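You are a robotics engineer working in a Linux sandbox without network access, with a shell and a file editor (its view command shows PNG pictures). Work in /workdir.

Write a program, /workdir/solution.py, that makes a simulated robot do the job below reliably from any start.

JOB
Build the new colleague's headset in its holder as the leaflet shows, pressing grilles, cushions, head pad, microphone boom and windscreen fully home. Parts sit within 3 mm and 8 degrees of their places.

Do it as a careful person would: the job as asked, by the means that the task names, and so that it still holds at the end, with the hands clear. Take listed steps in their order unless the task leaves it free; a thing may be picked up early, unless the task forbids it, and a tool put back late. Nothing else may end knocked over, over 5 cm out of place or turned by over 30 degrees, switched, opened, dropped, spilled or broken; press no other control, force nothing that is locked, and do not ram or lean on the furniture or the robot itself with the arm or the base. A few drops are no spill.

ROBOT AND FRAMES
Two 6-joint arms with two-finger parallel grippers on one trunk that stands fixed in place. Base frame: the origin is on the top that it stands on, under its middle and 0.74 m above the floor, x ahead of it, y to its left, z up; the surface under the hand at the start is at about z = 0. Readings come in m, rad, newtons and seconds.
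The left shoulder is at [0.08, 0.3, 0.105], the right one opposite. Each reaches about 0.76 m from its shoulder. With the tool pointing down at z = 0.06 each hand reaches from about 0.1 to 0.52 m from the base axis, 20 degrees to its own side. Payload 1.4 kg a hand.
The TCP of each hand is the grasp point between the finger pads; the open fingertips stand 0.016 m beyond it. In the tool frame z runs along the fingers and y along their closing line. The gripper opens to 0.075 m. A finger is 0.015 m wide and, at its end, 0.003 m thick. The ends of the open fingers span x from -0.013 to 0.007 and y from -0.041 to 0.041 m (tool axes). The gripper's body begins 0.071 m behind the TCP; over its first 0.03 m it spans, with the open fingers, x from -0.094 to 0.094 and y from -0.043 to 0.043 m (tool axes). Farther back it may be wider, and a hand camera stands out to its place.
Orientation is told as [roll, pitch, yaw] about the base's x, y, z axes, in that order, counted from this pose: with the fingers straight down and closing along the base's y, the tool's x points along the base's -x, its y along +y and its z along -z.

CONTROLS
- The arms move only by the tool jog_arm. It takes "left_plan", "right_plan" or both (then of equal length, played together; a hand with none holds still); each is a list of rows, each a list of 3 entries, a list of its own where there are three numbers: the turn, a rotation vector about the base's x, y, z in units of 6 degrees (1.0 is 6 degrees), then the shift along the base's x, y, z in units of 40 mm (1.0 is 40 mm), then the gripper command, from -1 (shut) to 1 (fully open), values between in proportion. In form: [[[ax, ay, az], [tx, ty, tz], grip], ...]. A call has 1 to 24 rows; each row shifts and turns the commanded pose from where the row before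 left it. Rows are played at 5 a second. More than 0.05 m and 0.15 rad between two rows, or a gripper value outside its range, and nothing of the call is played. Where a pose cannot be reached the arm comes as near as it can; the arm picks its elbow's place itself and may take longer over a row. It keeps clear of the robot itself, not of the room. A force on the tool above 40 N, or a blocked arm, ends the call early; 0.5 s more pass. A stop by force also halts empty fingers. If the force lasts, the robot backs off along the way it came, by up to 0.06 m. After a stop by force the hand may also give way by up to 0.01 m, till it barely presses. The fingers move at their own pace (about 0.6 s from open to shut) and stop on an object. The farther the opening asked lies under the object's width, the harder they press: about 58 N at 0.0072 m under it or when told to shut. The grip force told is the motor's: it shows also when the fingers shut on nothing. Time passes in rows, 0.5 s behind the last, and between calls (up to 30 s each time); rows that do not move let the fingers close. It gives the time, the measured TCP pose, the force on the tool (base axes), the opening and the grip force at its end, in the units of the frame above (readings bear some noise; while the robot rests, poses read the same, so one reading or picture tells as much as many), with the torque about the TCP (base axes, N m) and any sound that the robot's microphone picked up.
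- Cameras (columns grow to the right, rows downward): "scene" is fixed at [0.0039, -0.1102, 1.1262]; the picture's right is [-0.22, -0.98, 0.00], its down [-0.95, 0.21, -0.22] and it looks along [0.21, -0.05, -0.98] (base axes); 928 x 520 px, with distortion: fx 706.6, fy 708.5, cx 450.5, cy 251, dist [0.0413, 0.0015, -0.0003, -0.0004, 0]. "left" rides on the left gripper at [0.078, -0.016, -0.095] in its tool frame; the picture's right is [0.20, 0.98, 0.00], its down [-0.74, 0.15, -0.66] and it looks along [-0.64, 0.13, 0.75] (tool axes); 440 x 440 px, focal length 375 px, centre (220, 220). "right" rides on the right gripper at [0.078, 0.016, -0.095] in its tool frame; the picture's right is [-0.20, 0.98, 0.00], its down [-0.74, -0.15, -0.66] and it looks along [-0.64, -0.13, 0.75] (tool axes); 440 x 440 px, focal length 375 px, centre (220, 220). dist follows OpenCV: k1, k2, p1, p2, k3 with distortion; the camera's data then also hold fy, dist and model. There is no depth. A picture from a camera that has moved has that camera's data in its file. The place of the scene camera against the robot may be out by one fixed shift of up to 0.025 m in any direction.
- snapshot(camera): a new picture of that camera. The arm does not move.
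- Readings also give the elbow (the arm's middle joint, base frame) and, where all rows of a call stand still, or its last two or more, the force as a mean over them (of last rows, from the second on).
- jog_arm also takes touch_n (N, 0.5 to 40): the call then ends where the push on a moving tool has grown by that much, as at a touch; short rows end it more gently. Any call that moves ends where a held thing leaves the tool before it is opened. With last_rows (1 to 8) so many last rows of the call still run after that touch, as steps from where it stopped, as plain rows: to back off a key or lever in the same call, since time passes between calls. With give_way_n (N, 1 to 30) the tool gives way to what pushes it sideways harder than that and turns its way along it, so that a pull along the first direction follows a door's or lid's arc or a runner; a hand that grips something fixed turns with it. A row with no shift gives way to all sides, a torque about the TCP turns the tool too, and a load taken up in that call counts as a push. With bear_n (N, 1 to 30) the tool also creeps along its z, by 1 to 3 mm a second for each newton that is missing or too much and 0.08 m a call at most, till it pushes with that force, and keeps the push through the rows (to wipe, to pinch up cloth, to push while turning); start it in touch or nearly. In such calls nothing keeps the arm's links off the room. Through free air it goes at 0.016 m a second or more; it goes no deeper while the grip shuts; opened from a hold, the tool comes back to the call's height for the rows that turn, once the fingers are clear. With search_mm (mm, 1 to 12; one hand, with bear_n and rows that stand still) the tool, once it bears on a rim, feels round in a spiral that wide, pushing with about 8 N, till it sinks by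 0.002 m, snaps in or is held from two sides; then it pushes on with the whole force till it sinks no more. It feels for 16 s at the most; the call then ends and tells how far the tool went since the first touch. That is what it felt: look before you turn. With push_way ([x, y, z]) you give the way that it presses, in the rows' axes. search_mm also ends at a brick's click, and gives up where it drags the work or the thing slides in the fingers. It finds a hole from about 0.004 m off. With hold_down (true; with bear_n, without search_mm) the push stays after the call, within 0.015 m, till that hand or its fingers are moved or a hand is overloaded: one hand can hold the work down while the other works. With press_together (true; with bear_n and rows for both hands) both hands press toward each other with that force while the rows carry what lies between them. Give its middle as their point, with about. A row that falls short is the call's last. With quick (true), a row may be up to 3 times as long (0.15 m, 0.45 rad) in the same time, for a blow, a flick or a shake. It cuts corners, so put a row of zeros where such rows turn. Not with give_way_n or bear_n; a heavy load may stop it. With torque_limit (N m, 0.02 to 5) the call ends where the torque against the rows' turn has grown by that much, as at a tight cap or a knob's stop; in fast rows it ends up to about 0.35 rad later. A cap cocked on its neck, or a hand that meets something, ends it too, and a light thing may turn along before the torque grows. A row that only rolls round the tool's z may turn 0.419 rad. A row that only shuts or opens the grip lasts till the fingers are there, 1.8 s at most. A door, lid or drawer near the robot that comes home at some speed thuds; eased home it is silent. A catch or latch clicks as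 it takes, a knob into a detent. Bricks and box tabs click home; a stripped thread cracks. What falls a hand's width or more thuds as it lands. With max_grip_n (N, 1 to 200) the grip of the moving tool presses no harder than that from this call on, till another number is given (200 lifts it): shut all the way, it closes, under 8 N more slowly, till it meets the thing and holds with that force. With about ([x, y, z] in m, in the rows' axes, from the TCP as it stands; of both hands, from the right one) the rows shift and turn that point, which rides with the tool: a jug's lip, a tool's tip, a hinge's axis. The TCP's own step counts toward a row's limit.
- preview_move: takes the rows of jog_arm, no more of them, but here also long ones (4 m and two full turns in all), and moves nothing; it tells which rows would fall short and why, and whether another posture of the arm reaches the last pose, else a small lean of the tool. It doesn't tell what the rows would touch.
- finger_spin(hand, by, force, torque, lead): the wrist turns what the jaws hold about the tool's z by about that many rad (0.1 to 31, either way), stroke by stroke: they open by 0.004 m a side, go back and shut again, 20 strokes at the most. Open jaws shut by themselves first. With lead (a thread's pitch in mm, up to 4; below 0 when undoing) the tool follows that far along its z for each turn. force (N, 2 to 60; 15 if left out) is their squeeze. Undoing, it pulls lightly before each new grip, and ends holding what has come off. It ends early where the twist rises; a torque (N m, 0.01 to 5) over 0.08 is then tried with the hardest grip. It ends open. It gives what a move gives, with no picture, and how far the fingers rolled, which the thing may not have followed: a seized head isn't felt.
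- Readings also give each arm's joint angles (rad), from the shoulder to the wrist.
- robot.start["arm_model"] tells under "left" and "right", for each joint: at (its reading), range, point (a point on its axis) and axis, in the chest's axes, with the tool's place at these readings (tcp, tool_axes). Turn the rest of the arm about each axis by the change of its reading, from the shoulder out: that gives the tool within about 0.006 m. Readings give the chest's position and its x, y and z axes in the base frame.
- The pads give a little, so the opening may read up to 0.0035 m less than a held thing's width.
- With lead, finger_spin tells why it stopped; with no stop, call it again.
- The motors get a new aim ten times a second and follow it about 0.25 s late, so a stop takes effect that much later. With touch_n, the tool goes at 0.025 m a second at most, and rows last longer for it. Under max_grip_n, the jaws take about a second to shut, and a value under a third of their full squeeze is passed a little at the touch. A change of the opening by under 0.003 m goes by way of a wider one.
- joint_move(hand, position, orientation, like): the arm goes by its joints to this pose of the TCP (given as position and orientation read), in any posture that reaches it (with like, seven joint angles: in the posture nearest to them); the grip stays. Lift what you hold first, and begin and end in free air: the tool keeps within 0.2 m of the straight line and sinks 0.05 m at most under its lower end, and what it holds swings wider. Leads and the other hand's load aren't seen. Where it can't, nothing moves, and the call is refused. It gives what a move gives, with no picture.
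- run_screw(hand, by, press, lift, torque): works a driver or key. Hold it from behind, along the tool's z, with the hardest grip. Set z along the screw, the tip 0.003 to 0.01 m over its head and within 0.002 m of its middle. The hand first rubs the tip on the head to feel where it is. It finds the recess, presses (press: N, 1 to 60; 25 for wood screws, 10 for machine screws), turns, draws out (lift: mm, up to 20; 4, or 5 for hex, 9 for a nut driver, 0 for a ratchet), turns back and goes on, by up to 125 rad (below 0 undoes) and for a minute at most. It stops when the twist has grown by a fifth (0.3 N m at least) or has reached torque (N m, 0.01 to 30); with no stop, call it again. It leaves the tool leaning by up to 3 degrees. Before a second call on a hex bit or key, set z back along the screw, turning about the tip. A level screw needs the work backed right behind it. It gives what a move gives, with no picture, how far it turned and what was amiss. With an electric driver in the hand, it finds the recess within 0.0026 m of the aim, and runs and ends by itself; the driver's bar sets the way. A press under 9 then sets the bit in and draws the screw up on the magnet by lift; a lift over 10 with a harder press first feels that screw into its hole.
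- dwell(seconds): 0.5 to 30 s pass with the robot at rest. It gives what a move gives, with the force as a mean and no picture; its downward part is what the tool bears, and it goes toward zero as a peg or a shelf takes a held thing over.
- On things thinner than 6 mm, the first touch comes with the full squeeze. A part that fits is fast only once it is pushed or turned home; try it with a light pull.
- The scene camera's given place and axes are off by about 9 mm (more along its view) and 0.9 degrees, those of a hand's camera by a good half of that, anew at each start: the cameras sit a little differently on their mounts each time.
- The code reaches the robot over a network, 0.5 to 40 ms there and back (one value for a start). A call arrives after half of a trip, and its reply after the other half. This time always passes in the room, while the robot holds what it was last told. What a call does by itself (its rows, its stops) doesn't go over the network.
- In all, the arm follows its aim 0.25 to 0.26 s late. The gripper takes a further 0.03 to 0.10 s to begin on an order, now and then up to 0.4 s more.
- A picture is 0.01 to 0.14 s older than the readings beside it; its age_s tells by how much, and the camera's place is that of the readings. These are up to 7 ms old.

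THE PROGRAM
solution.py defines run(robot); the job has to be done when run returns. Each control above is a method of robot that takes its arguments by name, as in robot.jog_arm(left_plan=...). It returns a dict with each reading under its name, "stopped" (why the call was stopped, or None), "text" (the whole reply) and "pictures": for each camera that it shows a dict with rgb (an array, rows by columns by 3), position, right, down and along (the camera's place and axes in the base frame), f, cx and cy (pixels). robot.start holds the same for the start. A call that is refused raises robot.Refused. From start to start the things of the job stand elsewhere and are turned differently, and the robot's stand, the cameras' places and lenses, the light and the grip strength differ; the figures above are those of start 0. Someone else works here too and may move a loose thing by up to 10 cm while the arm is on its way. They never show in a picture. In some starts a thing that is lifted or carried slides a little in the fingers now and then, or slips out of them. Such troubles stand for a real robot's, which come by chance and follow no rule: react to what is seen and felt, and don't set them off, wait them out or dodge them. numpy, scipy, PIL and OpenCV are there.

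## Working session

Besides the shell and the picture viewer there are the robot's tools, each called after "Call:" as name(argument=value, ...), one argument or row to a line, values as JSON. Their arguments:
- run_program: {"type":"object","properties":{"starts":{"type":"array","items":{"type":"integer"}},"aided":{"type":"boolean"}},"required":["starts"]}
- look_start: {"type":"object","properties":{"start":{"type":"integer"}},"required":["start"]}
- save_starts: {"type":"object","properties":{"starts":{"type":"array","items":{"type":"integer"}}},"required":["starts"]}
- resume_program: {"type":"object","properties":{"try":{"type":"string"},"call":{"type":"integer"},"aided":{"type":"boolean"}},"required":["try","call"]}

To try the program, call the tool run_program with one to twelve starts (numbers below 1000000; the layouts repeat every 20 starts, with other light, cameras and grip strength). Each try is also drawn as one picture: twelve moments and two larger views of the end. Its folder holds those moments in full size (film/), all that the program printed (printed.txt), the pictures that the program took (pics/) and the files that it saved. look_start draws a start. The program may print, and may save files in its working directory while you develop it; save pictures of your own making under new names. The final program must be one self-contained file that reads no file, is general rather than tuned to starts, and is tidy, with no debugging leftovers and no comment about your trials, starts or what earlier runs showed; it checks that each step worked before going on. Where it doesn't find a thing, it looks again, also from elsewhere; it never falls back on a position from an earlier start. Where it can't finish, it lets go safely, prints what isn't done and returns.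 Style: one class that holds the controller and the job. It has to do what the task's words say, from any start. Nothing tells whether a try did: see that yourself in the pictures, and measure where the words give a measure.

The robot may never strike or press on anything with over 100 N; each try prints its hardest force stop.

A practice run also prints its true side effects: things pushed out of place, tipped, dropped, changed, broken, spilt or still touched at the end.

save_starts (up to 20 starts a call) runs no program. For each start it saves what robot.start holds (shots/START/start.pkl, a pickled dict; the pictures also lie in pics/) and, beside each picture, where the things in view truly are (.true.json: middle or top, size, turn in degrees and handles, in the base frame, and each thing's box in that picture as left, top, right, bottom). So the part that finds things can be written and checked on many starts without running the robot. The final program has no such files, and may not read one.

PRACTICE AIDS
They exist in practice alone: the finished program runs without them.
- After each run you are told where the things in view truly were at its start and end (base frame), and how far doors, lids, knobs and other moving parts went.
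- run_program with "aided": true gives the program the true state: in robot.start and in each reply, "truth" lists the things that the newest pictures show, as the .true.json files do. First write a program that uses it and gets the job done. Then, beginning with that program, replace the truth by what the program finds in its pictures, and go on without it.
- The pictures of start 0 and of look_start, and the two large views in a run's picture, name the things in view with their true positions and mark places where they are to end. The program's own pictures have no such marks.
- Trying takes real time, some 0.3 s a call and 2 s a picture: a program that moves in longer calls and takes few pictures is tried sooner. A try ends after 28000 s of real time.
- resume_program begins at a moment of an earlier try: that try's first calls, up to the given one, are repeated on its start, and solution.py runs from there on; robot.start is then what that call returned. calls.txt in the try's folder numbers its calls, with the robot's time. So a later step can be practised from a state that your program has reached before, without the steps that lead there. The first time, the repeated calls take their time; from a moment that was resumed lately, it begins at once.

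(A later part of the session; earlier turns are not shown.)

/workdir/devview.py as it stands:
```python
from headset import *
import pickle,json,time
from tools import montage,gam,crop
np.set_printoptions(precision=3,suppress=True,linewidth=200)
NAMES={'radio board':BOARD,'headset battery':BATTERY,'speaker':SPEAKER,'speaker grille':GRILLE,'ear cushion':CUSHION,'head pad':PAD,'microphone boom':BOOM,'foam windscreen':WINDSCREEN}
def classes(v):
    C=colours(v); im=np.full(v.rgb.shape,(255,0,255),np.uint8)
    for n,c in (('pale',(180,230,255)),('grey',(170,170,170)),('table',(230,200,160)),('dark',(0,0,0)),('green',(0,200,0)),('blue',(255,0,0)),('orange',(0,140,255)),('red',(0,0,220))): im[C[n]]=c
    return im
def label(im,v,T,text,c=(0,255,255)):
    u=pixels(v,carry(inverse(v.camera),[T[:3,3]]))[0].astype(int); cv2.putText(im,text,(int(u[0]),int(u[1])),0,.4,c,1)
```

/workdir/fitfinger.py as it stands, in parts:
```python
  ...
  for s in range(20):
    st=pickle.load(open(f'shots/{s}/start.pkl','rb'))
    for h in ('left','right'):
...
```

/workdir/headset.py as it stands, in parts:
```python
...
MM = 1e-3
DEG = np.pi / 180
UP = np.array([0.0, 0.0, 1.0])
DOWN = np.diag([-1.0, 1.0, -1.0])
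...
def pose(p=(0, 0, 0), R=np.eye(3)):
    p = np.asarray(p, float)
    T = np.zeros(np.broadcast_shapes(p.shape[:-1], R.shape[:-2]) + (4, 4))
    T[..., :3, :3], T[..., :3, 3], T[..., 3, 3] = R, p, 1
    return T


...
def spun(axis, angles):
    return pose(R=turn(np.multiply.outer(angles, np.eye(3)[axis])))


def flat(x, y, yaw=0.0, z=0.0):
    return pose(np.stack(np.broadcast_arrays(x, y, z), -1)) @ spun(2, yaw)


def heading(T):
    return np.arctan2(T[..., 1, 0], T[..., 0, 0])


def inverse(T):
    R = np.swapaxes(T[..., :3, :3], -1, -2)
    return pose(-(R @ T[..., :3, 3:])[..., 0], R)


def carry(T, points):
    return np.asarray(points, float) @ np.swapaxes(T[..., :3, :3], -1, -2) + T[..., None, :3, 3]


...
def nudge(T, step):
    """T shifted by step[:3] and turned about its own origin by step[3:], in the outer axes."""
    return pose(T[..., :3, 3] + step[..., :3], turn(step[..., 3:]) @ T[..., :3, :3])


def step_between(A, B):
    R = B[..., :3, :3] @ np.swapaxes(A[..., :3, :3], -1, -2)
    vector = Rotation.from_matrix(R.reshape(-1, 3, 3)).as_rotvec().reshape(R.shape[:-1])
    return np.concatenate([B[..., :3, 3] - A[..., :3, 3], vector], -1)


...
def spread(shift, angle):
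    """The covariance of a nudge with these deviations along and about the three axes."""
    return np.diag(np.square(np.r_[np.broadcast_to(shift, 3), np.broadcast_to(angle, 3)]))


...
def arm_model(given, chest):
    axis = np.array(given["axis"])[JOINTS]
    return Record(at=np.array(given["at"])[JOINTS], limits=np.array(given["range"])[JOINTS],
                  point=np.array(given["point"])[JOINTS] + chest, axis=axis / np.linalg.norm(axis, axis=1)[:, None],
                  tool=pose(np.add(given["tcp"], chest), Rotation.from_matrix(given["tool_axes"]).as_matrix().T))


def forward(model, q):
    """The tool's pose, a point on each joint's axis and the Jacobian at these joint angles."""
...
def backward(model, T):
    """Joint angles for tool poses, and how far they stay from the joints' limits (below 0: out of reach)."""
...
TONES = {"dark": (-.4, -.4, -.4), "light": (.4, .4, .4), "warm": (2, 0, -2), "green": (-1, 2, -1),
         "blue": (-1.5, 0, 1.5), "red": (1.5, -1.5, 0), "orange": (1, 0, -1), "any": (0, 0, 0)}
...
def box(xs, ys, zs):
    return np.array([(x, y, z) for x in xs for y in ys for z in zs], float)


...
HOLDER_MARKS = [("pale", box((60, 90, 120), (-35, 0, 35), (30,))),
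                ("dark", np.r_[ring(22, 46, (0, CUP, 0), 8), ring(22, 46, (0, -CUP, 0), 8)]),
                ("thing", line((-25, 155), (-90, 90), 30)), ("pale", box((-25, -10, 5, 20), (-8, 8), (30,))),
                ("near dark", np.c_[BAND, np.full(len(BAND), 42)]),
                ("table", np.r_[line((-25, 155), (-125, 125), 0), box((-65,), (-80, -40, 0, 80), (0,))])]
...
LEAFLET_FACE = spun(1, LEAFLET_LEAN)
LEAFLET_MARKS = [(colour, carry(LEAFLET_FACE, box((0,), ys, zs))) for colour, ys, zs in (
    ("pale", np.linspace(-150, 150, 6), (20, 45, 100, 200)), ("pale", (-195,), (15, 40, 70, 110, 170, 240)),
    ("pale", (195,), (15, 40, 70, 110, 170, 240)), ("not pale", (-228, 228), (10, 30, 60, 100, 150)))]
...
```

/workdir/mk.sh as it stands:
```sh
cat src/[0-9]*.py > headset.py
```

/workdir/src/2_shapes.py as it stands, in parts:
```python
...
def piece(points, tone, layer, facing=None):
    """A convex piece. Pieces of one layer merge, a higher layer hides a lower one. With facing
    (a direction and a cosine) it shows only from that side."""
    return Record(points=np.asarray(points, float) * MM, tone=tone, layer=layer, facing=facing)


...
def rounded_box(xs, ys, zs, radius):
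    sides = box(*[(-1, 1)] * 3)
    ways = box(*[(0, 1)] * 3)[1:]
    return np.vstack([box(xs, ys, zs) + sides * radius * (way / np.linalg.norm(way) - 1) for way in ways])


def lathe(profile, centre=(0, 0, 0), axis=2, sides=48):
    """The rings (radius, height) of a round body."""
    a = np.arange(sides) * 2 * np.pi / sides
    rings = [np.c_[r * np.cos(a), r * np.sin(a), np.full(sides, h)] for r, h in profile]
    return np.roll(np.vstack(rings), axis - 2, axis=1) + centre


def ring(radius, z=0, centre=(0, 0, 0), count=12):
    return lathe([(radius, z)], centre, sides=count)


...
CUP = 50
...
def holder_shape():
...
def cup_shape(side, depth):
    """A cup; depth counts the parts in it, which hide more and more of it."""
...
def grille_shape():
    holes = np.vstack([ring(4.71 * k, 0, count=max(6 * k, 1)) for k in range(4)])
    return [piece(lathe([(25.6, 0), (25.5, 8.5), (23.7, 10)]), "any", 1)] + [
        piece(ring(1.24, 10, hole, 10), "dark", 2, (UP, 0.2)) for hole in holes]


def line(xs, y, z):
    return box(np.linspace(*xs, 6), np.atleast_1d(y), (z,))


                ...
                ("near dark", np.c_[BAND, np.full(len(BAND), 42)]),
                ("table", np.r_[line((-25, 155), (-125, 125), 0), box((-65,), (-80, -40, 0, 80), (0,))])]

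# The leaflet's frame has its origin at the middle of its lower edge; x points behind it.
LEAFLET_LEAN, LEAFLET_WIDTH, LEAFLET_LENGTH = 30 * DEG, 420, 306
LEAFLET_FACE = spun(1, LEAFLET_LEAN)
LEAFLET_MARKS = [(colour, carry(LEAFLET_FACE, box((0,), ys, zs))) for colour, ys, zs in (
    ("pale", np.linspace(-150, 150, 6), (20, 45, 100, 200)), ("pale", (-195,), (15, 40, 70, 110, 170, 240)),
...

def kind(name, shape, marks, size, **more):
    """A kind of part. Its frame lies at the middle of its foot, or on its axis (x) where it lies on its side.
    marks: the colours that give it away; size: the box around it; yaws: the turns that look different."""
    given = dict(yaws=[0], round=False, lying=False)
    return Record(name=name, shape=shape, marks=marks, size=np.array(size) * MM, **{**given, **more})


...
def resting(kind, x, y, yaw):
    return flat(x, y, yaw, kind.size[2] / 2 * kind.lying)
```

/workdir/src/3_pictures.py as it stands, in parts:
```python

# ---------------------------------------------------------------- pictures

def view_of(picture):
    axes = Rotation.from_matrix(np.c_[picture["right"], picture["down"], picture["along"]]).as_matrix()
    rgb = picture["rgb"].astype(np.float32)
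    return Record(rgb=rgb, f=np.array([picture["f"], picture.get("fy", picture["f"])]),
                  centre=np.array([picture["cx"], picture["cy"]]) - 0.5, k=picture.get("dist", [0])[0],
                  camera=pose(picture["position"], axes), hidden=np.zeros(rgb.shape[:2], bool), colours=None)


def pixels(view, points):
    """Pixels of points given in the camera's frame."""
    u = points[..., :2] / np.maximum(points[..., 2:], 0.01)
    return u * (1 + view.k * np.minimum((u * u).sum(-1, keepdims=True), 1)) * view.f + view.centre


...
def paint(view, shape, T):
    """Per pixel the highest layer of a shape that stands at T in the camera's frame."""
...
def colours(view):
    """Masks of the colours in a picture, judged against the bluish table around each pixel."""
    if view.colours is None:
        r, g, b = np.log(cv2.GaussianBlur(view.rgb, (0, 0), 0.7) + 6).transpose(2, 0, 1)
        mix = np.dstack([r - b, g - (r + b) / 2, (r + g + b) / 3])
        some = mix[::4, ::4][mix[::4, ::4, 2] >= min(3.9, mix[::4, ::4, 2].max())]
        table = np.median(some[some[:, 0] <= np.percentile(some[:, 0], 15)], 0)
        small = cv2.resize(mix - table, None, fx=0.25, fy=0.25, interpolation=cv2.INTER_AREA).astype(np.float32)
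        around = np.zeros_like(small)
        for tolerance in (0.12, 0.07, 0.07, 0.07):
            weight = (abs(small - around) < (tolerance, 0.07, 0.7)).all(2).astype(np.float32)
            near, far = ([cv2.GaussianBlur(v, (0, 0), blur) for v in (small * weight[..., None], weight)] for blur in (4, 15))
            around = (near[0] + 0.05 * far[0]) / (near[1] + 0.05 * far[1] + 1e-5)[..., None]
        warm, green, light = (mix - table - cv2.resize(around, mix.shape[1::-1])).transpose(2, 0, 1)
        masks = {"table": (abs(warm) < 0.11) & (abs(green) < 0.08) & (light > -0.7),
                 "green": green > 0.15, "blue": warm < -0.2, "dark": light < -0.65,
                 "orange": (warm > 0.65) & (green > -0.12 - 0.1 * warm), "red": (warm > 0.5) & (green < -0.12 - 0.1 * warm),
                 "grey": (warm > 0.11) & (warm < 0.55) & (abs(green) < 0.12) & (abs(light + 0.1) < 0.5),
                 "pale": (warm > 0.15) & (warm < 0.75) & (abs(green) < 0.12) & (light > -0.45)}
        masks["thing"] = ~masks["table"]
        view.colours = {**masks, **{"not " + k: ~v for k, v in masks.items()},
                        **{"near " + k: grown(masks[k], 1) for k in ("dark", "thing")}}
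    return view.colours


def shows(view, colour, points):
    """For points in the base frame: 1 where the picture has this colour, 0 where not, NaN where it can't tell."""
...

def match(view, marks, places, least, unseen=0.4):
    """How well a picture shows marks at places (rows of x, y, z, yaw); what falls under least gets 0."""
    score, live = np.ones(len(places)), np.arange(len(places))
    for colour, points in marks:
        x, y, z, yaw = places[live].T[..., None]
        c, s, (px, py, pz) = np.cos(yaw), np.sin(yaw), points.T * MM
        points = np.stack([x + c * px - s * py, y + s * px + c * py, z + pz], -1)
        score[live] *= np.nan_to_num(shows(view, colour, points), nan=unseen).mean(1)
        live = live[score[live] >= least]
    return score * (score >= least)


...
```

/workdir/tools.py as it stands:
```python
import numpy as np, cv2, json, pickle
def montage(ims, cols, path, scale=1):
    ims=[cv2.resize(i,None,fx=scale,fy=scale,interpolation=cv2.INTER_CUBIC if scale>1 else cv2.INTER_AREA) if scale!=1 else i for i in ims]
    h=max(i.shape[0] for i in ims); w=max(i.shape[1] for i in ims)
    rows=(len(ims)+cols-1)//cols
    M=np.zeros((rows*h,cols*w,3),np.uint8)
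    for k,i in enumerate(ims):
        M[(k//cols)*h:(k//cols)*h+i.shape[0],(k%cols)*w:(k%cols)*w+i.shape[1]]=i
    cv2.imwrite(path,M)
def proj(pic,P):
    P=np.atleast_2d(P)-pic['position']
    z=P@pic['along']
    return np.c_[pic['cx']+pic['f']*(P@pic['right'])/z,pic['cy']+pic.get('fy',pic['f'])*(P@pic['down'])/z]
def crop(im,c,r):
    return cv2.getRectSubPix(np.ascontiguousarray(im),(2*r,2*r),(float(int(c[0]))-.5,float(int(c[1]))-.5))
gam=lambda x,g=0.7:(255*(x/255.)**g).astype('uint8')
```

View /workdir/v/a.png

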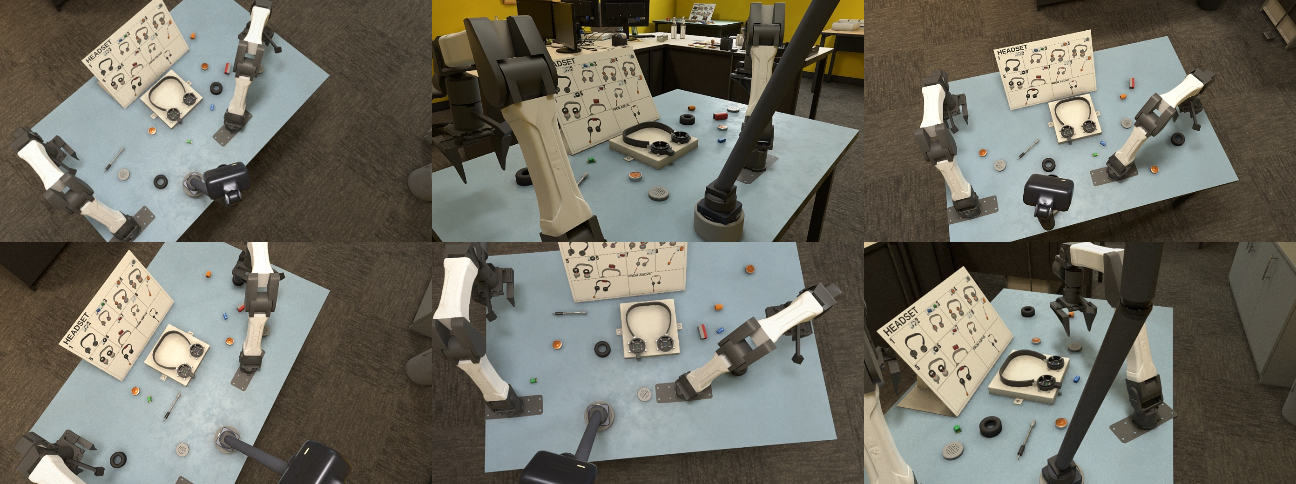

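```bash
cd /workdir; python - <<'E'
s=open('src/3_pictures.py').read()
s=s[:s.index('def match(')]+'''def match(view, marks, places, least, unseen=0.5):
    """How well a picture shows marks at places (rows of x, y, z, yaw); what falls under least gets 0."""
    score, live = np.ones(len(places)), np.arange(len(places))
    for colour, points in marks:
        x, y, z, yaw = places[live].T[..., None]
        c, s, (px, py, pz) = np.cos(yaw), np.sin(yaw), points.T * MM
        seen = shows(view, colour, np.stack([x + c * px - s * py, y + s * px + c * py, z + pz], -1))
        share = np.nan_to_num(seen, nan=unseen).mean(1)
        score[live] *= np.nan_to_num(seen, nan=0.85).mean(1) ** 2 if colour == "table" else share
        live = live[score[live] >= least]
    return score * (score >= least)


def peaks(places, score, radius):
    """The separate best places, each as the mean of the nearly as good ones around it, with its score."""
    places, score, found = places[score > 0], score[score > 0], []
    while len(score):
        best = score.argmax()
        off = places - places[best]
        off[:, 3] = (off[:, 3] + np.pi) % (2 * np.pi) - np.pi
        near = np.hypot(*off[:, :2].T) < radius
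        x, y, z, yaw = places[best] + off[near & (score > 0.9 * score[best]) & (abs(off[:, 3]) < 0.4)].mean(0)
        found.append((flat(x, y, yaw, z), score[best]))
        places, score = places[~near], score[~near]
    return found


def spot(view, marks, cells, yaws, least, z=0.0):
    """The poses where a picture shows these marks. The first mark is looked for over the given cells."""
    colour, points = marks[0]
    key = points.mean(0) * MM
    cells = cells[shows(view, "thing" if len(yaws) == 1 else colour, cells + (z + key[2]) * UP + (
        points[0] * MM - key) * (len(yaws) == 1)) == 1]
    places = (cells[:, None] - carry(spun(2, yaws), [key * (1, 1, 0)])[:, 0] + z * UP).reshape(-1, 3)
    places = np.c_[places, np.tile(yaws, len(cells))]
    return peaks(places, match(view, marks, places, least), 0.035)


def spot_parts(view, kind, cells, least):
    long = kind.size[0] > 2 * kind.size[1]
    if long:
        cells = cells[np.nansum(shows(view, "table", cells[:, None] + ring(32, count=4) * MM), 1) >= 2]
    return spot(view, kind.marks, cells, np.radians(kind.yaws if long else [0]), least, resting(kind, 0, 0, 0)[2, 3])


# ---------------------------------------------------------------- fitting outlines

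def outline(view, shape, T):
    """Visible points on the outlines of a shape at T in the camera's frame, with their outward normals."""
    eye = inverse(T)[:3, 3]
    shape = [p for p in shape if p.facing is None or
             np.dot(p.facing[0], eye - p.points[0]) > p.facing[1] * np.linalg.norm(eye - p.points[0])]
    found = [np.zeros((0, 9))]
    for p in shape:
        seen = carry(T, p.points)
        if p.tone is None or seen[:, 2].min() < 0.015:
            continue
        uv = pixels(view, seen)
        a = cv2.convexHull(uv.astype(np.float32), returnPoints=False).ravel()
        b = np.roll(a, -1)
        run = uv[b] - uv[a]
        length = np.hypot(*run.T) + 1e-9
        ends = np.cumsum(length)
        s = np.arange(1.5, min(ends[-1], 4000), 3)
        k = np.searchsorted(ends, s)
        t = 1 - (ends[k] - s) / length[k]
        t = (t * seen[a[k], 2] / (t * seen[a[k], 2] + (1 - t) * seen[b[k], 2]))[:, None]
        found.append(np.c_[p.points[a[k]] * (1 - t) + p.points[b[k]] * t, run[k, ::-1] * (1, -1) / length[k, None],
                           np.tile((*TONES[p.tone], p.layer), (len(k), 1))])
    found = np.vstack(found)
    uv = pixels(view, carry(T, found[:, :3]))
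    inside = ((uv > 4) & (uv < np.array(view.hidden.shape[::-1]) - 5)).all(1)
    found, uv, layers = found[inside], uv[inside], paint(view, shape, T)
    inner, outer = (tuple(np.int32(np.round(uv + side * found[:, 3:5])).T[::-1]) for side in (-1, 2))
    found = found[(layers[inner] <= found[:, 8]) & (layers[outer] < found[:, 8]) & ~view.hidden[inner]]
    return Record(points=found[:, :3], normal=found[:, 3:5], tone=found[:, 5:8])


def nearest_edges(view, uv, edge, width):
    """For each outline point the offset along its normal to the likeliest edge in the picture, and its worth."""
    reach = int(np.clip(2.5 * width, 3, 30))
    s = np.arange(-2 * reach - 5, 2 * reach + 6) / 2
    across = (uv[:, None] + s[None, :, None] * edge.normal[:, None]).astype(np.float32)
    along = (edge.normal[:, None, ::-1] * (1, -1)).astype(np.float32)
    colour = sum(cv2.remap(view.rgb, across + k * along, None, cv2.INTER_LINEAR, borderMode=cv2.BORDER_REPLICATE)
                 for k in (-1, 0, 1)) / 3
    tone = np.einsum("nsc,nc->ns", np.log(colour + 10), edge.tone)
    gate = np.where(edge.tone.any(1)[:, None], np.clip((tone[:, :-10] - tone[:, 10:]) / 0.2, 0, 1), 0.7)
    level = (colour[:, :-10] + colour[:, 10:]).mean(2) / 2 + 25
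    slope, s = np.linalg.norm(colour[:, 6:-4] - colour[:, 4:-6], axis=2) / level, s[6:-6]
    left, mid, right = slope[:, :-2], slope[:, 1:-1], slope[:, 2:]
    worth = (mid >= left) * (mid > right) * gate[:, 1:-1] * mid ** 2 / (mid ** 2 + 0.12 ** 2)
    best = (worth * np.sqrt(mid) * np.exp(-0.5 * (s / width) ** 2)).argmax(1)
    left, mid, right, worth = (v[np.arange(len(best)), best] for v in (left, mid, right, worth))
    return s[best] + np.clip(0.25 * (right - left) / np.maximum(2 * mid - left - right, 1e-6), -.5, .5), worth


def fit(view, shape, guess, prior, start, widths):
    """Fits a shape's outline to a picture, in the camera's frame. prior is the covariance of a nudge of guess,
    widths are the rounds' search widths in pixels. Gives the pose, what the picture tells of it and the
    share of the outline that lies on edges."""
    T, stiffness = start, np.linalg.inv(prior)
    for width in widths:
        edge = outline(view, shape, T)
        if len(edge.points) < 12:
            return Record(pose=T, information=np.zeros((6, 6)), support=0.0, count=0, surprise=0.0)
        lever = edge.points @ T[:3, :3].T
        seen = lever + T[:3, 3]
        across = edge.normal * view.f / seen[:, 2:]
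        pull = np.c_[across, -(across * seen[:, :2]).sum(1) / seen[:, 2]]
        J = np.c_[pull, np.cross(lever, pull)]
        offset, worth = nearest_edges(view, pixels(view, seen), edge, width)
        away, step = step_between(guess, T), np.zeros(6)
        for scale in (width, 0.7 * width, 0.5 * width):
            weight = worth / (1 + ((offset - J @ step) / scale) ** 2) ** 2 / (2 + width ** 2)
            information = J.T @ (J * weight[:, None])
            step = np.linalg.solve(information + stiffness, J.T @ (weight * offset) - stiffness @ away)
        T = nudge(T, step)
    hit = worth * np.exp(-0.5 * ((offset - J @ step) / 0.8) ** 2)
    return Record(pose=T, information=information, support=hit.mean(), count=len(hit),
                  surprise=(away + step) @ stiffness @ (away + step))
'''
open('src/3_pictures.py','w').write(s)
E
sh mk.sh; cat > t.py <<'E'
from devview import *
cells=box(np.arange(.1,.6,.008),np.arange(-.45,.45,.008),(0,))
for s in range(20):
    st=pickle.load(open(f'shots/{s}/start.pkl','rb')); v=view_of(st['pictures']['scene']); tr={t['name']:t for c in ('scene','left','right') for t in json.load(open(f'shots/{s}/pics/000_{c}.true.json'))['things']}
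    t0=time.time(); F=spot(v,HOLDER_MARKS,cells,np.radians(np.arange(-90,91,5)),.02); H=F[0][0] if F else np.eye(4)
    P=box(np.arange(.17,.3,.006),np.arange(-.25,.25,.008),(0,)); ys=np.radians(np.arange(-12,13,2))
    pl=np.c_[np.repeat(carry(H,P),len(ys),0),np.tile(ys+heading(H),len(P))]; sc=match(v,LEAFLET_MARKS,pl,.02,.85); G=peaks(pl,sc,1)
    o=f'{s} {H[:2,3]} {heading(H)/DEG:.0f} '+' '.join('%.2f'%f[1] for f in F[:3])
    if G:
        L=inverse(H)@G[0][0]; near=carry(inverse(H),pl[sc>.6*sc.max(),:3]); o+=f' | L {L[:2,3]} {heading(L)/DEG:.0f} {G[0][1]:.2f} rng {np.ptp(near,axis=0)[:2]}'
    if 'leaflet' in tr and 'headset frame' in tr:
        a,b=tr['headset frame'],tr['leaflet']; Ht=flat(*a['centre'][:2],(a['yaw']+90)*DEG)@pose((-.057,0,0)); Lt=inverse(Ht)@flat(*b['centre'][:2],(b['yaw']+90)*DEG)@pose((-.0965,0,0))
        o+=f' || {Ht[:2,3]} {Lt[:2,3]} {heading(Lt)/DEG:.0f}'
    print(o,'%.1fs'%(time.time()-t0))
E
python t.py
```

```text
0 [ 0.306 -0.106] -5 0.10 0.03 0.02 | L [0.197 0.002] 5 0.52 rng [0.036 0.008] || [ 0.277 -0.1  ] [ 0.194 -0.027] 2 0.4s
1 [ 0.266 -0.138] -5 0.31 0.06 0.06 | L [ 0.178 -0.015] -3 0.20 rng [0.042 0.04 ] || [ 0.277 -0.15 ] [ 0.2   -0.036] 2 0.4s
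2 [ 0.282 -0.146] 0 0.07 0.04 0.04 | L [ 0.207 -0.125] -2 0.92 rng [0.024 0.032] || [ 0.277 -0.15 ] [ 0.2   -0.132] -1 0.3s
3 [ 0.362 -0.095] 50 0.29 0.12 0.08 | L [ 0.208 -0.007] -11 0.18 rng [0.054 0.048] || [ 0.338 -0.157] [ 0.206 -0.021] 1 0.3s
4 [ 0.266 -0.122] 0 0.56 0.12 0.10 | L [0.221 0.005] -1 1.00 rng [0.036 0.024] || [ 0.277 -0.1  ] [0.215 0.   ] 0 0.3s
5 [0.324 0.126] -45 0.23 0.05 0.04 | L [0.221 0.003] 0 1.00 rng [0.03 0.04] || [0.338 0.157] [0.215 0.   ] 0 0.3s
6 [ 0.327 -0.148] 40 0.25 0.06 0.05 | L [0.198 0.029] 8 1.00 rng [0.036 0.032] || [ 0.338 -0.157] [0.195 0.015] 3 0.4s
7 [ 0.482 -0.119] 50 0.02 | L [0.17 0.07] 12 0.04 rng [0.066 0.184] || [ 0.338 -0.157] [ 0.215 -0.   ] -0 0.4s
8 [ 0.33  -0.133] 52 0.16 0.10 0.09 | L [ 0.193 -0.061] -3 0.11 rng [0.096 0.088] || [ 0.338 -0.157] [ 0.214 -0.008] -0 0.3s
9 [0.327 0.136] -47 0.42 0.10 0.05 | L [0.22  0.004] 1 1.00 rng [0.036 0.032] || [0.338 0.157] [0.215 0.   ] 0 0.3s
10 [ 0.21  -0.162] 0 0.37 0.10 0.09 | L [0.218 0.022] -2 0.36 rng [0.03  0.008] || [ 0.227 -0.15 ] [0.2  0.01] -4 0.4s
11 [ 0.29  -0.218] 0 0.44 0.06 0.05 | L [ 0.201 -0.025] -0 1.00 rng [0.036 0.024] 0.3s
12 [ 0.326 -0.212] 65 0.03 0.02 | L [ 0.21  -0.237] -6 0.02 rng [0.072 0.04 ] || [ 0.277 -0.2  ] [ 0.204 -0.007] 2 0.2s
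13 [ 0.369 -0.161] 45 0.28 0.18 0.10 | L [0.209 0.046] 2 0.53 rng [0.048 0.128] || [ 0.338 -0.157] [0.194 0.076] -0 0.4s
14 [ 0.273 -0.071] 55 0.17 0.08 0.08 | L [ 0.194 -0.114] -10 0.23 rng [0.042 0.032] || [ 0.267 -0.086] [ 0.202 -0.079] -2 0.4s
15 [ 0.278 -0.234] -5 0.30 0.23 0.15 | L [ 0.227 -0.01 ] 9 0.39 rng [0.03  0.032] 0.4s
16 [ 0.258 -0.194] 0 0.62 0.09 0.07 | L [0.193 0.062] 1 0.54 rng [0.042 0.04 ] 0.3s
17 [ 0.318 -0.155] 42 0.25 0.21 0.18 | L [ 0.213 -0.004] 3 0.86 rng [0.036 0.04 ] || [ 0.338 -0.157] [ 0.215 -0.   ] -0 0.4s
18 [ 0.25  -0.186] 0 0.22 0.07 0.04 | L [ 0.21  -0.004] 0 1.00 rng [0.03  0.024] 0.3s
19 [ 0.21  -0.226] 0 0.16 0.05 0.04 | L [0.213 0.054] 1 0.95 rng [0.036 0.032] 0.4s
```

```bash
cd /workdir; cat > t.py <<'E'
from devview import *
cells=box(np.arange(.1,.6,.008),np.arange(-.45,.45,.008),(0,)); ims=[]
for s in (0,2,5,8,14,18,19,13):
    st=pickle.load(open(f'shots/{s}/start.pkl','rb')); v=view_of(st['pictures']['scene'])
    F=spot(v,HOLDER_MARKS,cells,np.radians(np.arange(-90,91,5)),.02); H=F[0][0]
    print(s,[(c,round(float(np.nanmean(shows(v,c,carry(H,p*MM)))),2)) for c,p in HOLDER_MARKS])
    u=pixels(v,carry(inverse(v.camera)@H,[(.06,0,.04)]))[0]
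    ims+=[crop(st['pictures']['scene']['rgb'][...,::-1],u,100),crop(classes(v),u,100)]
montage(ims,6,'v/a.png',1)
E
rm -f v/a.png; python t.py
```

```text
0 [('pale', 1.0), ('dark', 0.31), ('thing', 1.0), ('pale', 1.0), ('near dark', 0.33), ('table', 1.0)]
2 [('pale', 1.0), ('dark', 0.38), ('thing', 1.0), ('pale', 1.0), ('near dark', 0.39), ('table', 0.69)]
5 [('pale', 1.0), ('dark', 0.44), ('thing', 1.0), ('pale', 1.0), ('near dark', 0.61), ('table', 0.94)]
8 [('pale', 0.44), ('dark', 1.0), ('thing', 1.0), ('pale', 0.75), ('near dark', 1.0), ('table', 0.62)]
14 [('pale', 0.67), ('dark', 0.88), ('thing', 0.92), ('pale', 0.88), ('near dark', 1.0), ('table', 0.56)]
18 [('pale', 1.0), ('dark', 0.44), ('thing', 1.0), ('pale', 1.0), ('near dark', 0.5), ('table', 1.0)]
19 [('pale', 1.0), ('dark', 0.31), ('thing', 1.0), ('pale', 1.0), ('near dark', 0.5), ('table', 1.0)]
13 [('pale', 1.0), ('dark', 0.81), ('thing', 1.0), ('pale', 0.75), ('near dark', 0.83), ('table', 0.56)]
```

View /workdir/v/a.png

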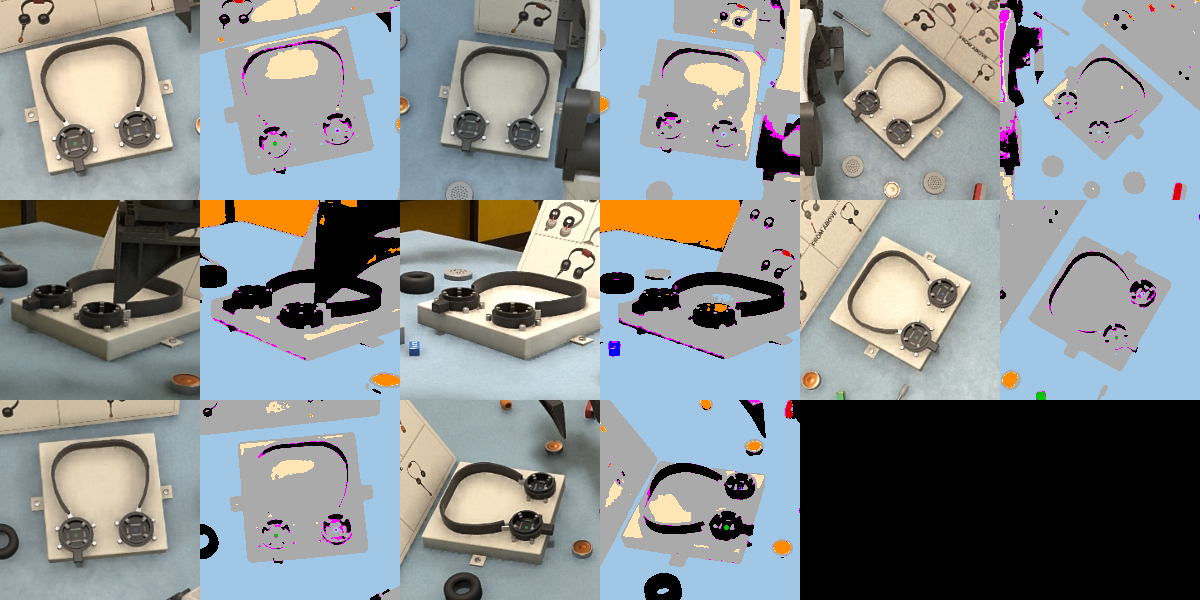

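```bash
cd /workdir; python - <<'E'
s=open('src/3_pictures.py').read()
s=s.replace('"dark": light < -0.65,','"dark": light < -0.4,').replace('(abs(green) < 0.12) & (light > -0.45)}','(abs(green) < 0.12) & (light > -0.55)}')
s=s.replace('''        masks["thing"] = ~masks["table"]
''','''        masks["thing"] = ~masks["table"]
''')
open('src/3_pictures.py','w').write(s)
s=open('src/2_shapes.py').read()
s=s.replace('''("table", np.r_[line((-25, 155), (-125, 125), 0), box((-65,), (-80, -40, 0, 80), (0,))])]''','''("not thing", np.r_[line((-25, 155), (-125, 125), 0), box((-65,), (-80, -40, 0, 80), (0,))])]''')
open('src/2_shapes.py','w').write(s)
s=open('src/3_pictures.py').read()
s=s.replace('''        view.colours = {**masks, **{"not " + k: ~v for k, v in masks.items()},''','''        view.colours = {**masks, **{"not " + k: ~v for k, v in masks.items()},''')
open('src/3_pictures.py','w').write(s)
E
sh mk.sh; cat > t.py <<'E'
from devview import *
cells=box(np.arange(.1,.6,.006),np.arange(-.45,.45,.006),(0,))
for s in range(20):
    st=pickle.load(open(f'shots/{s}/start.pkl','rb')); v=view_of(st['pictures']['scene']); tr={t['name']:t for c in ('scene','left','right') for t in json.load(open(f'shots/{s}/pics/000_{c}.true.json'))['things']}
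    t0=time.time(); F=spot(v,HOLDER_MARKS,cells,np.radians(np.arange(-90,91,5)),.05); H=F[0][0] if F else np.eye(4)
    sh=holder_shape()+cup_shape(1,3)+cup_shape(-1,3); B=inverse(v.camera); R6=np.kron(np.eye(2),B[:3,:3])
    f=fit(v,sh,B@H,R6@spread((.02,.02,.005),(.015,.015,.1))@R6.T,B@H,(8,6,4,3,2,1.2)); H2=v.camera@f.pose; H=flat(*H2[:2,3],heading(H2))
    P=box(np.arange(.17,.3,.006),np.arange(-.25,.25,.008),(0,)); ys=np.radians(np.arange(-12,13,2))
    pl=np.c_[np.repeat(carry(H,P),len(ys),0),np.tile(ys+heading(H),len(P))]; sc=match(v,LEAFLET_MARKS,pl,.02,.85); G=peaks(pl,sc,1)
    o=f'{s} {H[:2,3]} {heading(H)/DEG:.0f} sup {f.support:.2f} '+' '.join('%.2f'%f[1] for f in F[:3])
    if G:
        L=inverse(H)@G[0][0]; near=carry(inverse(H),pl[sc>.6*sc.max(),:3]); o+=f' | L {L[:2,3]} {heading(L)/DEG:.0f} {G[0][1]:.2f} rng {np.ptp(near,axis=0)[:2]}'
    if 'leaflet' in tr and 'headset frame' in tr:
        a,b=tr['headset frame'],tr['leaflet']; Ht=flat(*a['centre'][:2],(a['yaw']+90)*DEG)@pose((-.057,0,0)); Lt=inverse(Ht)@flat(*b['centre'][:2],(b['yaw']+90)*DEG)@pose((-.0965,0,0))
        o+=f' || {Ht[:2,3]} {Lt[:2,3]} {heading(Lt)/DEG:.0f}'
    print(o,'%.1fs'%(time.time()-t0))
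E
python t.py
```

```text
0 [ 0.306 -0.108] -1 sup 0.77 0.61 0.17 0.16 | L [ 0.202 -0.01 ] 2 0.52 rng [0.036 0.008] || [ 0.277 -0.1  ] [ 0.194 -0.027] 2 0.7s
1 [ 0.265 -0.14 ] -1 sup 0.75 0.78 0.19 0.17 | L [ 0.174 -0.024] -6 0.20 rng [0.042 0.032] || [ 0.277 -0.15 ] [ 0.2   -0.036] 2 0.7s
2 [ 0.288 -0.146] 0 sup 0.82 0.47 0.16 0.14 | L [ 0.201 -0.132] -2 1.00 rng [0.024 0.032] || [ 0.277 -0.15 ] [ 0.2   -0.132] -1 0.6s
3 [ 0.362 -0.117] 44 sup 0.61 0.49 0.27 0.21 | L [0.205 0.032] -10 0.18 rng [0.066 0.048] || [ 0.338 -0.157] [ 0.206 -0.021] 1 0.5s
4 [ 0.271 -0.12 ] -0 sup 0.76 0.83 0.25 0.23 | L [0.216 0.003] -0 1.00 rng [0.03  0.024] || [ 0.277 -0.1  ] [0.215 0.   ] 0 0.7s
5 [0.329 0.124] -45 sup 0.77 0.89 0.20 0.12 | L [0.217 0.001] 0 1.00 rng [0.036 0.04 ] || [0.338 0.157] [0.215 0.   ] 0 0.6s
6 [ 0.33  -0.147] 45 sup 0.83 0.78 0.20 0.11 | L [0.196 0.012] 3 1.00 rng [0.03  0.032] || [ 0.338 -0.157] [0.195 0.015] 3 0.7s
7 [0.276 0.12 ] -6 sup 0.12 0.06 | L [ 0.286 -0.087] 7 0.08 rng [0.054 0.136] || [ 0.338 -0.157] [ 0.215 -0.   ] -0 0.7s
8 [ 0.334 -0.154] 45 sup 0.62 0.33 0.26 0.20 | L [0.229 0.009] 3 0.11 rng [0.108 0.104] || [ 0.338 -0.157] [ 0.214 -0.008] -0 0.6s
9 [0.33  0.132] -46 sup 0.78 0.88 0.19 0.12 | L [0.215 0.001] -0 1.00 rng [0.036 0.032] || [0.338 0.157] [0.215 0.   ] 0 0.6s
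10 [ 0.21  -0.161] 0 sup 0.81 0.78 0.25 0.20 | L [0.206 0.014] 2 0.25 rng [0.06  0.064] || [ 0.227 -0.15 ] [0.2  0.01] -4 0.7s
11 [ 0.294 -0.22 ] -0 sup 0.78 0.88 0.18 0.18 | L [ 0.197 -0.024] -1 1.00 rng [0.03  0.024] 0.6s
12 [ 0.355 -0.114] -83 sup 0.20 0.13 0.09 0.07 | L [0.17  0.022] 12 0.08 rng [0. 0.] || [ 0.277 -0.2  ] [ 0.204 -0.007] 2 0.4s
13 [ 0.367 -0.156] 45 sup 0.63 0.57 0.28 0.24 | L [0.204 0.049] 3 0.55 rng [0.042 0.128] || [ 0.338 -0.157] [0.194 0.076] -0 0.8s
14 [ 0.269 -0.119] 71 sup 0.11 0.23 0.23 0.19 | L [0.23  0.074] 11 0.03 rng [0.048 0.272] || [ 0.267 -0.086] [ 0.202 -0.079] -2 0.7s
15 [ 0.269 -0.213] 0 sup 0.61 0.49 0.39 0.24 | L [ 0.242 -0.058] 4 0.46 rng [0.03  0.032] 0.7s
16 [ 0.262 -0.194] 0 sup 0.81 0.89 0.23 0.19 | L [0.189 0.059] 1 0.56 rng [0.036 0.032] 0.6s
17 [ 0.321 -0.16 ] 45 sup 0.74 0.50 0.32 0.15 | L [ 0.215 -0.008] 0 0.80 rng [0.03 0.04] || [ 0.338 -0.157] [ 0.215 -0.   ] -0 0.8s
18 [ 0.249 -0.191] 0 sup 0.82 0.83 0.23 0.21 | L [0.213 0.   ] -0 1.00 rng [0.03  0.032] 0.5s
19 [ 0.221 -0.23 ] -0 sup 0.81 0.89 0.18 0.17 | L [0.204 0.056] 2 0.97 rng [0.03  0.032] 0.7s
```

```bash
cd /workdir; cat >> devview.py <<'E'
def draw(v,shape,T,im=None,scale=1,c=(255,0,255),g=.7):
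    e=outline(v,shape,T); uv=pixels(v,carry(T,e.points))
    if im is None: im=cv2.resize(gam(v.rgb[...,::-1],g),None,fx=scale,fy=scale,interpolation=cv2.INTER_CUBIC)
    for u in uv: cv2.circle(im,tuple(int(x) for x in np.round(((u+0.5)*scale-0.5)*4)),3,c,-1,shift=2)
    return im
E
cat > t.py <<'E'
from devview import *
cells=box(np.arange(.1,.6,.006),np.arange(-.45,.45,.006),(0,)); ims=[]
for s in (2,5,6,9,11,16,17,18):
    st=pickle.load(open(f'shots/{s}/start.pkl','rb')); v=view_of(st['pictures']['scene'])
    H=spot(v,HOLDER_MARKS,cells,np.radians(np.arange(-90,91,5)),.05)[0][0]
    sh=holder_shape()+cup_shape(1,3)+cup_shape(-1,3); B=inverse(v.camera); R6=np.kron(np.eye(2),B[:3,:3])
    f=fit(v,sh,B@H,R6@spread((.02,.02,.02),(.015,.015,.1))@R6.T,B@H,(8,6,4,3,2,1.2)); v.camera=inverse(f.pose); B=f.pose; R6=np.kron(np.eye(2),B[:3,:3])
    P=box(np.arange(.17,.3,.006),np.arange(-.25,.25,.008),(0,)); ys=np.radians(np.arange(-12,13,2))
    pl=np.c_[np.repeat(P,len(ys),0),np.tile(ys,len(P))]; L=peaks(pl,match(v,LEAFLET_MARKS,pl,.02,.85),1)[0][0]
    best=[]
    for n in range(270,330,5):
        q=[piece(box((0,2),(-210,210),(0,n)),'any',1)]
        f=fit(v,q,B@L@LEAFLET_FACE,R6@spread((.02,.02,.002),(.01,.1,.1))@R6.T,B@L@LEAFLET_FACE,(10,8,6,4,3,2,1.2)); best.append((f.support,n,f,q))
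    _,n,f,q=max(best,key=lambda b:b[0]); T=v.camera@f.pose; print(s,n,round(f.support,2),T[:3,3],np.degrees(np.arccos(T[2,2])).round(1))
    ims.append(draw(v,q,f.pose))
montage(ims[:4],2,'v/a.png',.6)
E
rm -f v/a.png; python t.py
```

```text
2 300 0.52 [ 0.197 -0.132  0.   ] 30.7
5 310 0.6 [ 0.214 -0.001 -0.   ] 27.5
6 305 0.63 [ 0.193  0.015 -0.001] 29.6
9 305 0.62 [ 0.213  0.    -0.   ] 28.8
11 300 0.6 [ 0.193 -0.033  0.001] 30.6
16 305 0.65 [0.19  0.066 0.   ] 29.1
17 300 0.64 [ 0.213 -0.005  0.002] 30.3
18 300 0.64 [ 0.212 -0.001  0.001] 31.1
```

```bash
cd /workdir
python - <<'E'
s=open('src/2_shapes.py').read()
a=s.index("LEAFLET_LEAN, LEAFLET_WIDTH"); b=s.index("LEAFLET_MARKS = ")
s=s[:a]+'''LEAFLET_FACE = spun(1, 30 * DEG)
LEAFLET_SHAPE = [piece(carry(LEAFLET_FACE, box((0, 2), (-210, 210), (0, 305))), "any", 1)]
'''+s[b:]
a=s.index('def kind(')
s=s[:a]+'''class Kind:
    """A kind of part. Its frame lies at the middle of its foot, or on its axis (x) where it lies on its side.
    marks: the colours that give it away; yaws: the turns that look different; spins: the turns about its
    axis that change nothing; pinch: where the fingers' ends take it; width: how wide it is there."""

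    def __init__(self, name, size, shape, marks, pinch, width, yaws=(0,), spins=(0,), lying=False):
        self.name, self.shape, self.marks, self.lying = name, shape, marks, lying
        self.size, self.pinch, self.width = np.array(size) * MM, np.array(pinch) * MM, width * MM
        self.yaws, self.spins = np.radians(yaws), spun(0 if lying else 2, np.radians(spins))
        self.round = size[0] == size[1]
        self.rest = self.size[2] / 2 * lying
        self.middle = pose((0, 0, self.size[2] / 2 - self.rest))


ANY_TURN, HALF_TURN, ANY_ROLL = range(0, 360, 10), (0, 180), range(-50, 51, 10)
BOARD = Kind(
    "radio board", (24, 16, 11),
    [piece(box((-12, 12), (-8, 8), (0, 1.7)), "green", 1), piece(box((-7.5, 7.5), (-6, 6), (1.7, 11)), "green", 1),
     piece(box((-7.5, 7.5), (-6, 6), (11,)), "light", 2)],
    [("green", ring(4, 8)), ("table", ring(24))], (-2, 0, 8.5), 12, range(0, 180, 20), HALF_TURN)
BATTERY = Kind(
    "battery", (25, 13, 11), [piece(rounded_box((-12.5, 12.5), (-6.5, 6.5), (0, 11), 1.5), "blue", 1)],
    [("blue", ring(4, 7)), ("table", ring(24))], (-2, 0, 8.5), 13, range(0, 180, 20), HALF_TURN)
SPEAKER = Kind(
    "speaker", (36, 36, 11),
    [piece(lathe([(18, .9), (18, 9.3), (17.5, 11)]), "any", 1), piece(ring(15.6, 11.2, count=48), "orange", 2)],
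    [("orange", np.r_[ring(6, 11), ring(12, 11)]), ("not orange", ring(20, 11)), ("table", ring(31))],
    (0, 0, 8.5), 36, spins=ANY_TURN)
GRILLE = Kind(
    "grille", (51, 51, 10), grille_shape(),
    [("grey", ring(20, 10)), ("table", ring(37)), ("thing", ring(8, 10)), ("not orange", ring(8, 10))],
    (0, 0, 7), 51, range(0, 60, 15), ANY_TURN)
CUSHION = Kind(
    "cushion", (58, 58, 26), [piece(lathe([(28.7, 0), (29, 4), (29, 18), (28.3, 22), (25.7, 25), (22, 26)]), "dark", 1)],
    [("dark", ring(22, 20)), ("table", ring(47)), ("not dark", ring(36))], (0, 0, 11), 58, spins=ANY_TURN)
PAD = Kind(
    "head pad", (52, 23, 24),
    [piece(box((-25.2, 25.2), (-.5, 11.5), (21.5, 24)), "any", 2), piece(box((-25.2, 25.2), (8.4, 11.5), (1, 24)), "any", 2),
     piece(rounded_box((-26, 26), (-11.5, 2.6), (0, 23.6), 3.6), "red", 2)],
    [("red", line((-20, 20), -6, 22)), ("not red", line((-20, 20), 6, 24)), ("thing", line((-20, 20), 6, 24)),
     ("table", np.r_[line((-24, 24), (-30, 30), 0), box((-42, 42), (-8, 8), (0,))])], (0, 0, 12), 23, ANY_TURN)
BOOM = Kind(
    "microphone boom", (129, 12, 12),
    [piece(lathe([(1.7, 50.4), (1.7, 61), (0.6, 64.5)], axis=0, sides=16), "any", 1),
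     piece(lathe([(3.6, 22.3), (6, 26.6), (6, 50.4)], axis=0, sides=24), "dark", 2),
     piece(lathe([(2.6, -41), (2.6, 22.3)], axis=0, sides=16), "any", 1),
     piece(lathe([(4.1, -64.5), (5.5, -62), (5.5, -44.2), (3.1, -41)], axis=0, sides=24), "any", 2)],
    [("dark", line((29, 47), 0, 0)), ("table", line((-60, 50), (-17, 17), -3)), ("near thing", line((-60, 10), 0, 0)),
     ("not dark", line((-60, -44), 0, 2)), ("table", box((-78, 76), (-4, 4), (-3,)))],
    (34, 0, 0), 12, range(0, 360, 5), ANY_ROLL, lying=True)
WINDSCREEN = Kind(
    "windscreen", (30, 23, 23),
    [piece(lathe([(3.2, -15), (6.8, -13), (9.4, -10), (10.8, -6), (11.2, -1), (10.8, 5), (10.5, 10), (8.8, 14.2)],
                 axis=0, sides=32), "orange", 1),
     piece(lathe([(6, 14.2)], axis=0, sides=24), "dark", 2, ((1, 0, 0), 0.25))],
    [("orange", ring(6, 2)), ("not orange", ring(20)), ("table", ring(29, -8))],
    (0, 0, -2), 22.5, range(0, 360, 30), ANY_ROLL, lying=True)
KINDS = (BOARD, BATTERY, SPEAKER, GRILLE, CUSHION, PAD, BOOM, WINDSCREEN)


def step(kind, x, y, z, yaw=0, way=-UP, stroke=0, force=0):
    """A part's seat in the holder's frame, the way and length (mm) of its insertion and the force (N) that seats it."""
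    return Record(kind=kind, seat=flat(x * MM, y * MM, yaw * DEG, z * MM), way=np.array(way, float),
                  stroke=stroke * MM, force=force)


STEPS = [step(BOARD, 0, CUP, 34, 90, stroke=3), step(BATTERY, 0, -CUP, 34, 90, stroke=3),
         *[step(SPEAKER, 0, y, 46, stroke=4) for y in (CUP, -CUP)],
         *[step(GRILLE, 0, y, 50, stroke=7, force=20) for y in (CUP, -CUP)],
         *[step(CUSHION, 0, y, 44.3, stroke=16, force=20) for y in (CUP, -CUP)],
         step(PAD, 146.3, 0, 30, -90, stroke=21, force=20),
         step(BOOM, -97, CUP, 37, way=(1, 0, 0), stroke=14, force=20),
         step(WINDSCREEN, -151, CUP, 37, way=(1, 0, 0), stroke=25, force=12)]


# ---------------------------------------------------------------- room taken by things

def solid(T, size, rounding=0.0):
    """A box around T whose upright edges are rounded."""
    return Record(back=inverse(T), half=np.array(size) / 2 - (rounding, rounding, 0), rounding=rounding)


def part_solid(kind, T):
    return solid(T @ kind.middle, kind.size, kind.size[0] / 2 * kind.round)


def gaps(solids, points):
    """The distance of each point from the nearest solid."""
    least = np.full(points.shape[:-1], 1.0)
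    for s in solids:
        x, y, z = np.moveaxis(abs(points @ s.back[:3, :3].T + s.back[:3, 3]) - s.half, -1, 0)
        side = np.hypot(np.maximum(x, 0), np.maximum(y, 0)) + np.minimum(np.maximum(x, y), 0) - s.rounding
        least = np.minimum(least, np.hypot(np.maximum(side, 0), np.maximum(z, 0)) + np.minimum(np.maximum(side, z), 0))
    return least


def hand_balls(side, opening):
    """Balls (x, y, z, radius) in the tool's frame: those of the fingers, and those of the rest of the hand."""
    finger = np.array([(4.5, 1.5, 14.5, 1.5), (-4.5, 1.5, 14.5, 1.5), (4, 2.7, 3, 2.8), (-6, 2, 3, 2), (-15, 1.5, 3, 1.5),
                       (3, 3.8, -11, 3.8), (-12, 3, -11, 3), (-26, 1.7, -11, 1.7), (2, 6.5, -26, 6.5), (-18, 4, -26, 4.5),
                       (-37, 4, -26, 3), (0, 10, -45, 10), (-28, 8, -45, 8), (-54, 6, -45, 6)]) * MM + (0, opening / 2, 0, 0)
    body = [(x, y, -78, 22) for x in (-78, -44, -10) for y in (-24, 24)]
    body += [(78, 16 * side, -95, 27), (35, 8 * side, -112, 14), (-44, 0, -120, 40), (-44, 0, -165, 40)]
    return np.r_[finger, finger * (1, -1, 1, 1)], np.array(body) * MM


def link_balls(points):
    """Balls along an arm's links, from the foot to the wrist, given the points on its joints' axes."""
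    centres = [points[..., a, :] * (1 - t) + points[..., a + 1, :] * t
               for a, ts in ((0, (-0.7, 0)), (1, (0, 0.2, 0.4, 0.6, 0.8)), (2, (0, 0.25, 0.5, 0.75)), (3, (0, 1))) for t in ts]
    return np.stack(centres, -2), np.array([42, 42, 40, 35, 35, 35, 40, 50, 45, 42, 42, 45, 42]) * MM


def part_balls(kind):
    radius = kind.size[1:].min() / 2
    spans = [np.linspace(-1, 1, int(np.ceil(half / radius))) * (half - radius) for half in kind.size / 2]
    centres = carry(kind.middle, box(*spans))
    return np.c_[centres, np.full(len(centres), radius)]
'''
open('src/2_shapes.py','w').write(s)
s=open('src/3_pictures.py').read()
s=s.replace("np.radians(kind.yaws if long else [0]), least, resting(kind, 0, 0, 0)[2, 3])","kind.yaws if long else np.zeros(1), least, kind.rest)")
open('src/3_pictures.py','w').write(s)
E
cat > solution.py <<'E'
import sys; sys.path.insert(0,'/workdir')
from headset import *
import pickle
def run(robot):
    h='right'; st=robot.start; m=arm_model(st['arm_model'][h],st['chest position']); rng=np.random.default_rng(1)
    P=pose((0.3,-0.3,0.1),DOWN); r=robot.joint_move(hand=h,position=[0.3,-0.3,0.1],orientation=[0,0,0]); out=[]
    def own(q):
        f=forward(m,q); F,B=hand_balls(1,.075); H=np.r_[F,B]; c,rad=link_balls(f.points)
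        return (np.linalg.norm(carry(f.tool,H[:,:3])[:,None]-c[None,:7],axis=-1)-H[:,3:]-rad[:7]).min()
    while len(out)<160:
        rr,az,z=rng.uniform(.06,.24),rng.uniform(-1,1),rng.uniform(.01,.14)
        T=flat(.06+rr*np.cos(az),-.3+rr*np.sin(az),az+rng.uniform(-2,2),z)@spun(1,rng.uniform(-.5,.5))@pose(R=DOWN)
        q,room=backward(m,T)
        if room<.03 or not -.04<own(q)<.04: continue
        q0=backward(m,P)[0]; path=forward(m,np.linspace(q0,q,7)).tool; S=step_between(path[:-1],path[1:])
        r=robot.preview_move(right_plan=[[list(s[3:]/6/DEG),list(s[:3]/.04),1] for s in S])
        out.append((q,own(q),r['text']))
    pickle.dump(out,open('log.pkl','wb'))
    for o in sorted(out,key=lambda o:o[1])[::40]: print(round(o[1],3),o[2][:300])
    q,_,_=min(out,key=lambda o:o[1]); path=forward(m,np.linspace(q0,q,24)).tool; S=step_between(path[:-1],path[1:])
    r=robot.jog_arm(right_plan=[[list(s[3:]/6/DEG),list(s[:3]/.04*(1,1,0)),1] for s in S]); print(r['stopped'],[k for k in r if not k.startswith(('left','right_'))],r['text'][:500])
E
sh mk.sh
```

```text
(no output)
```

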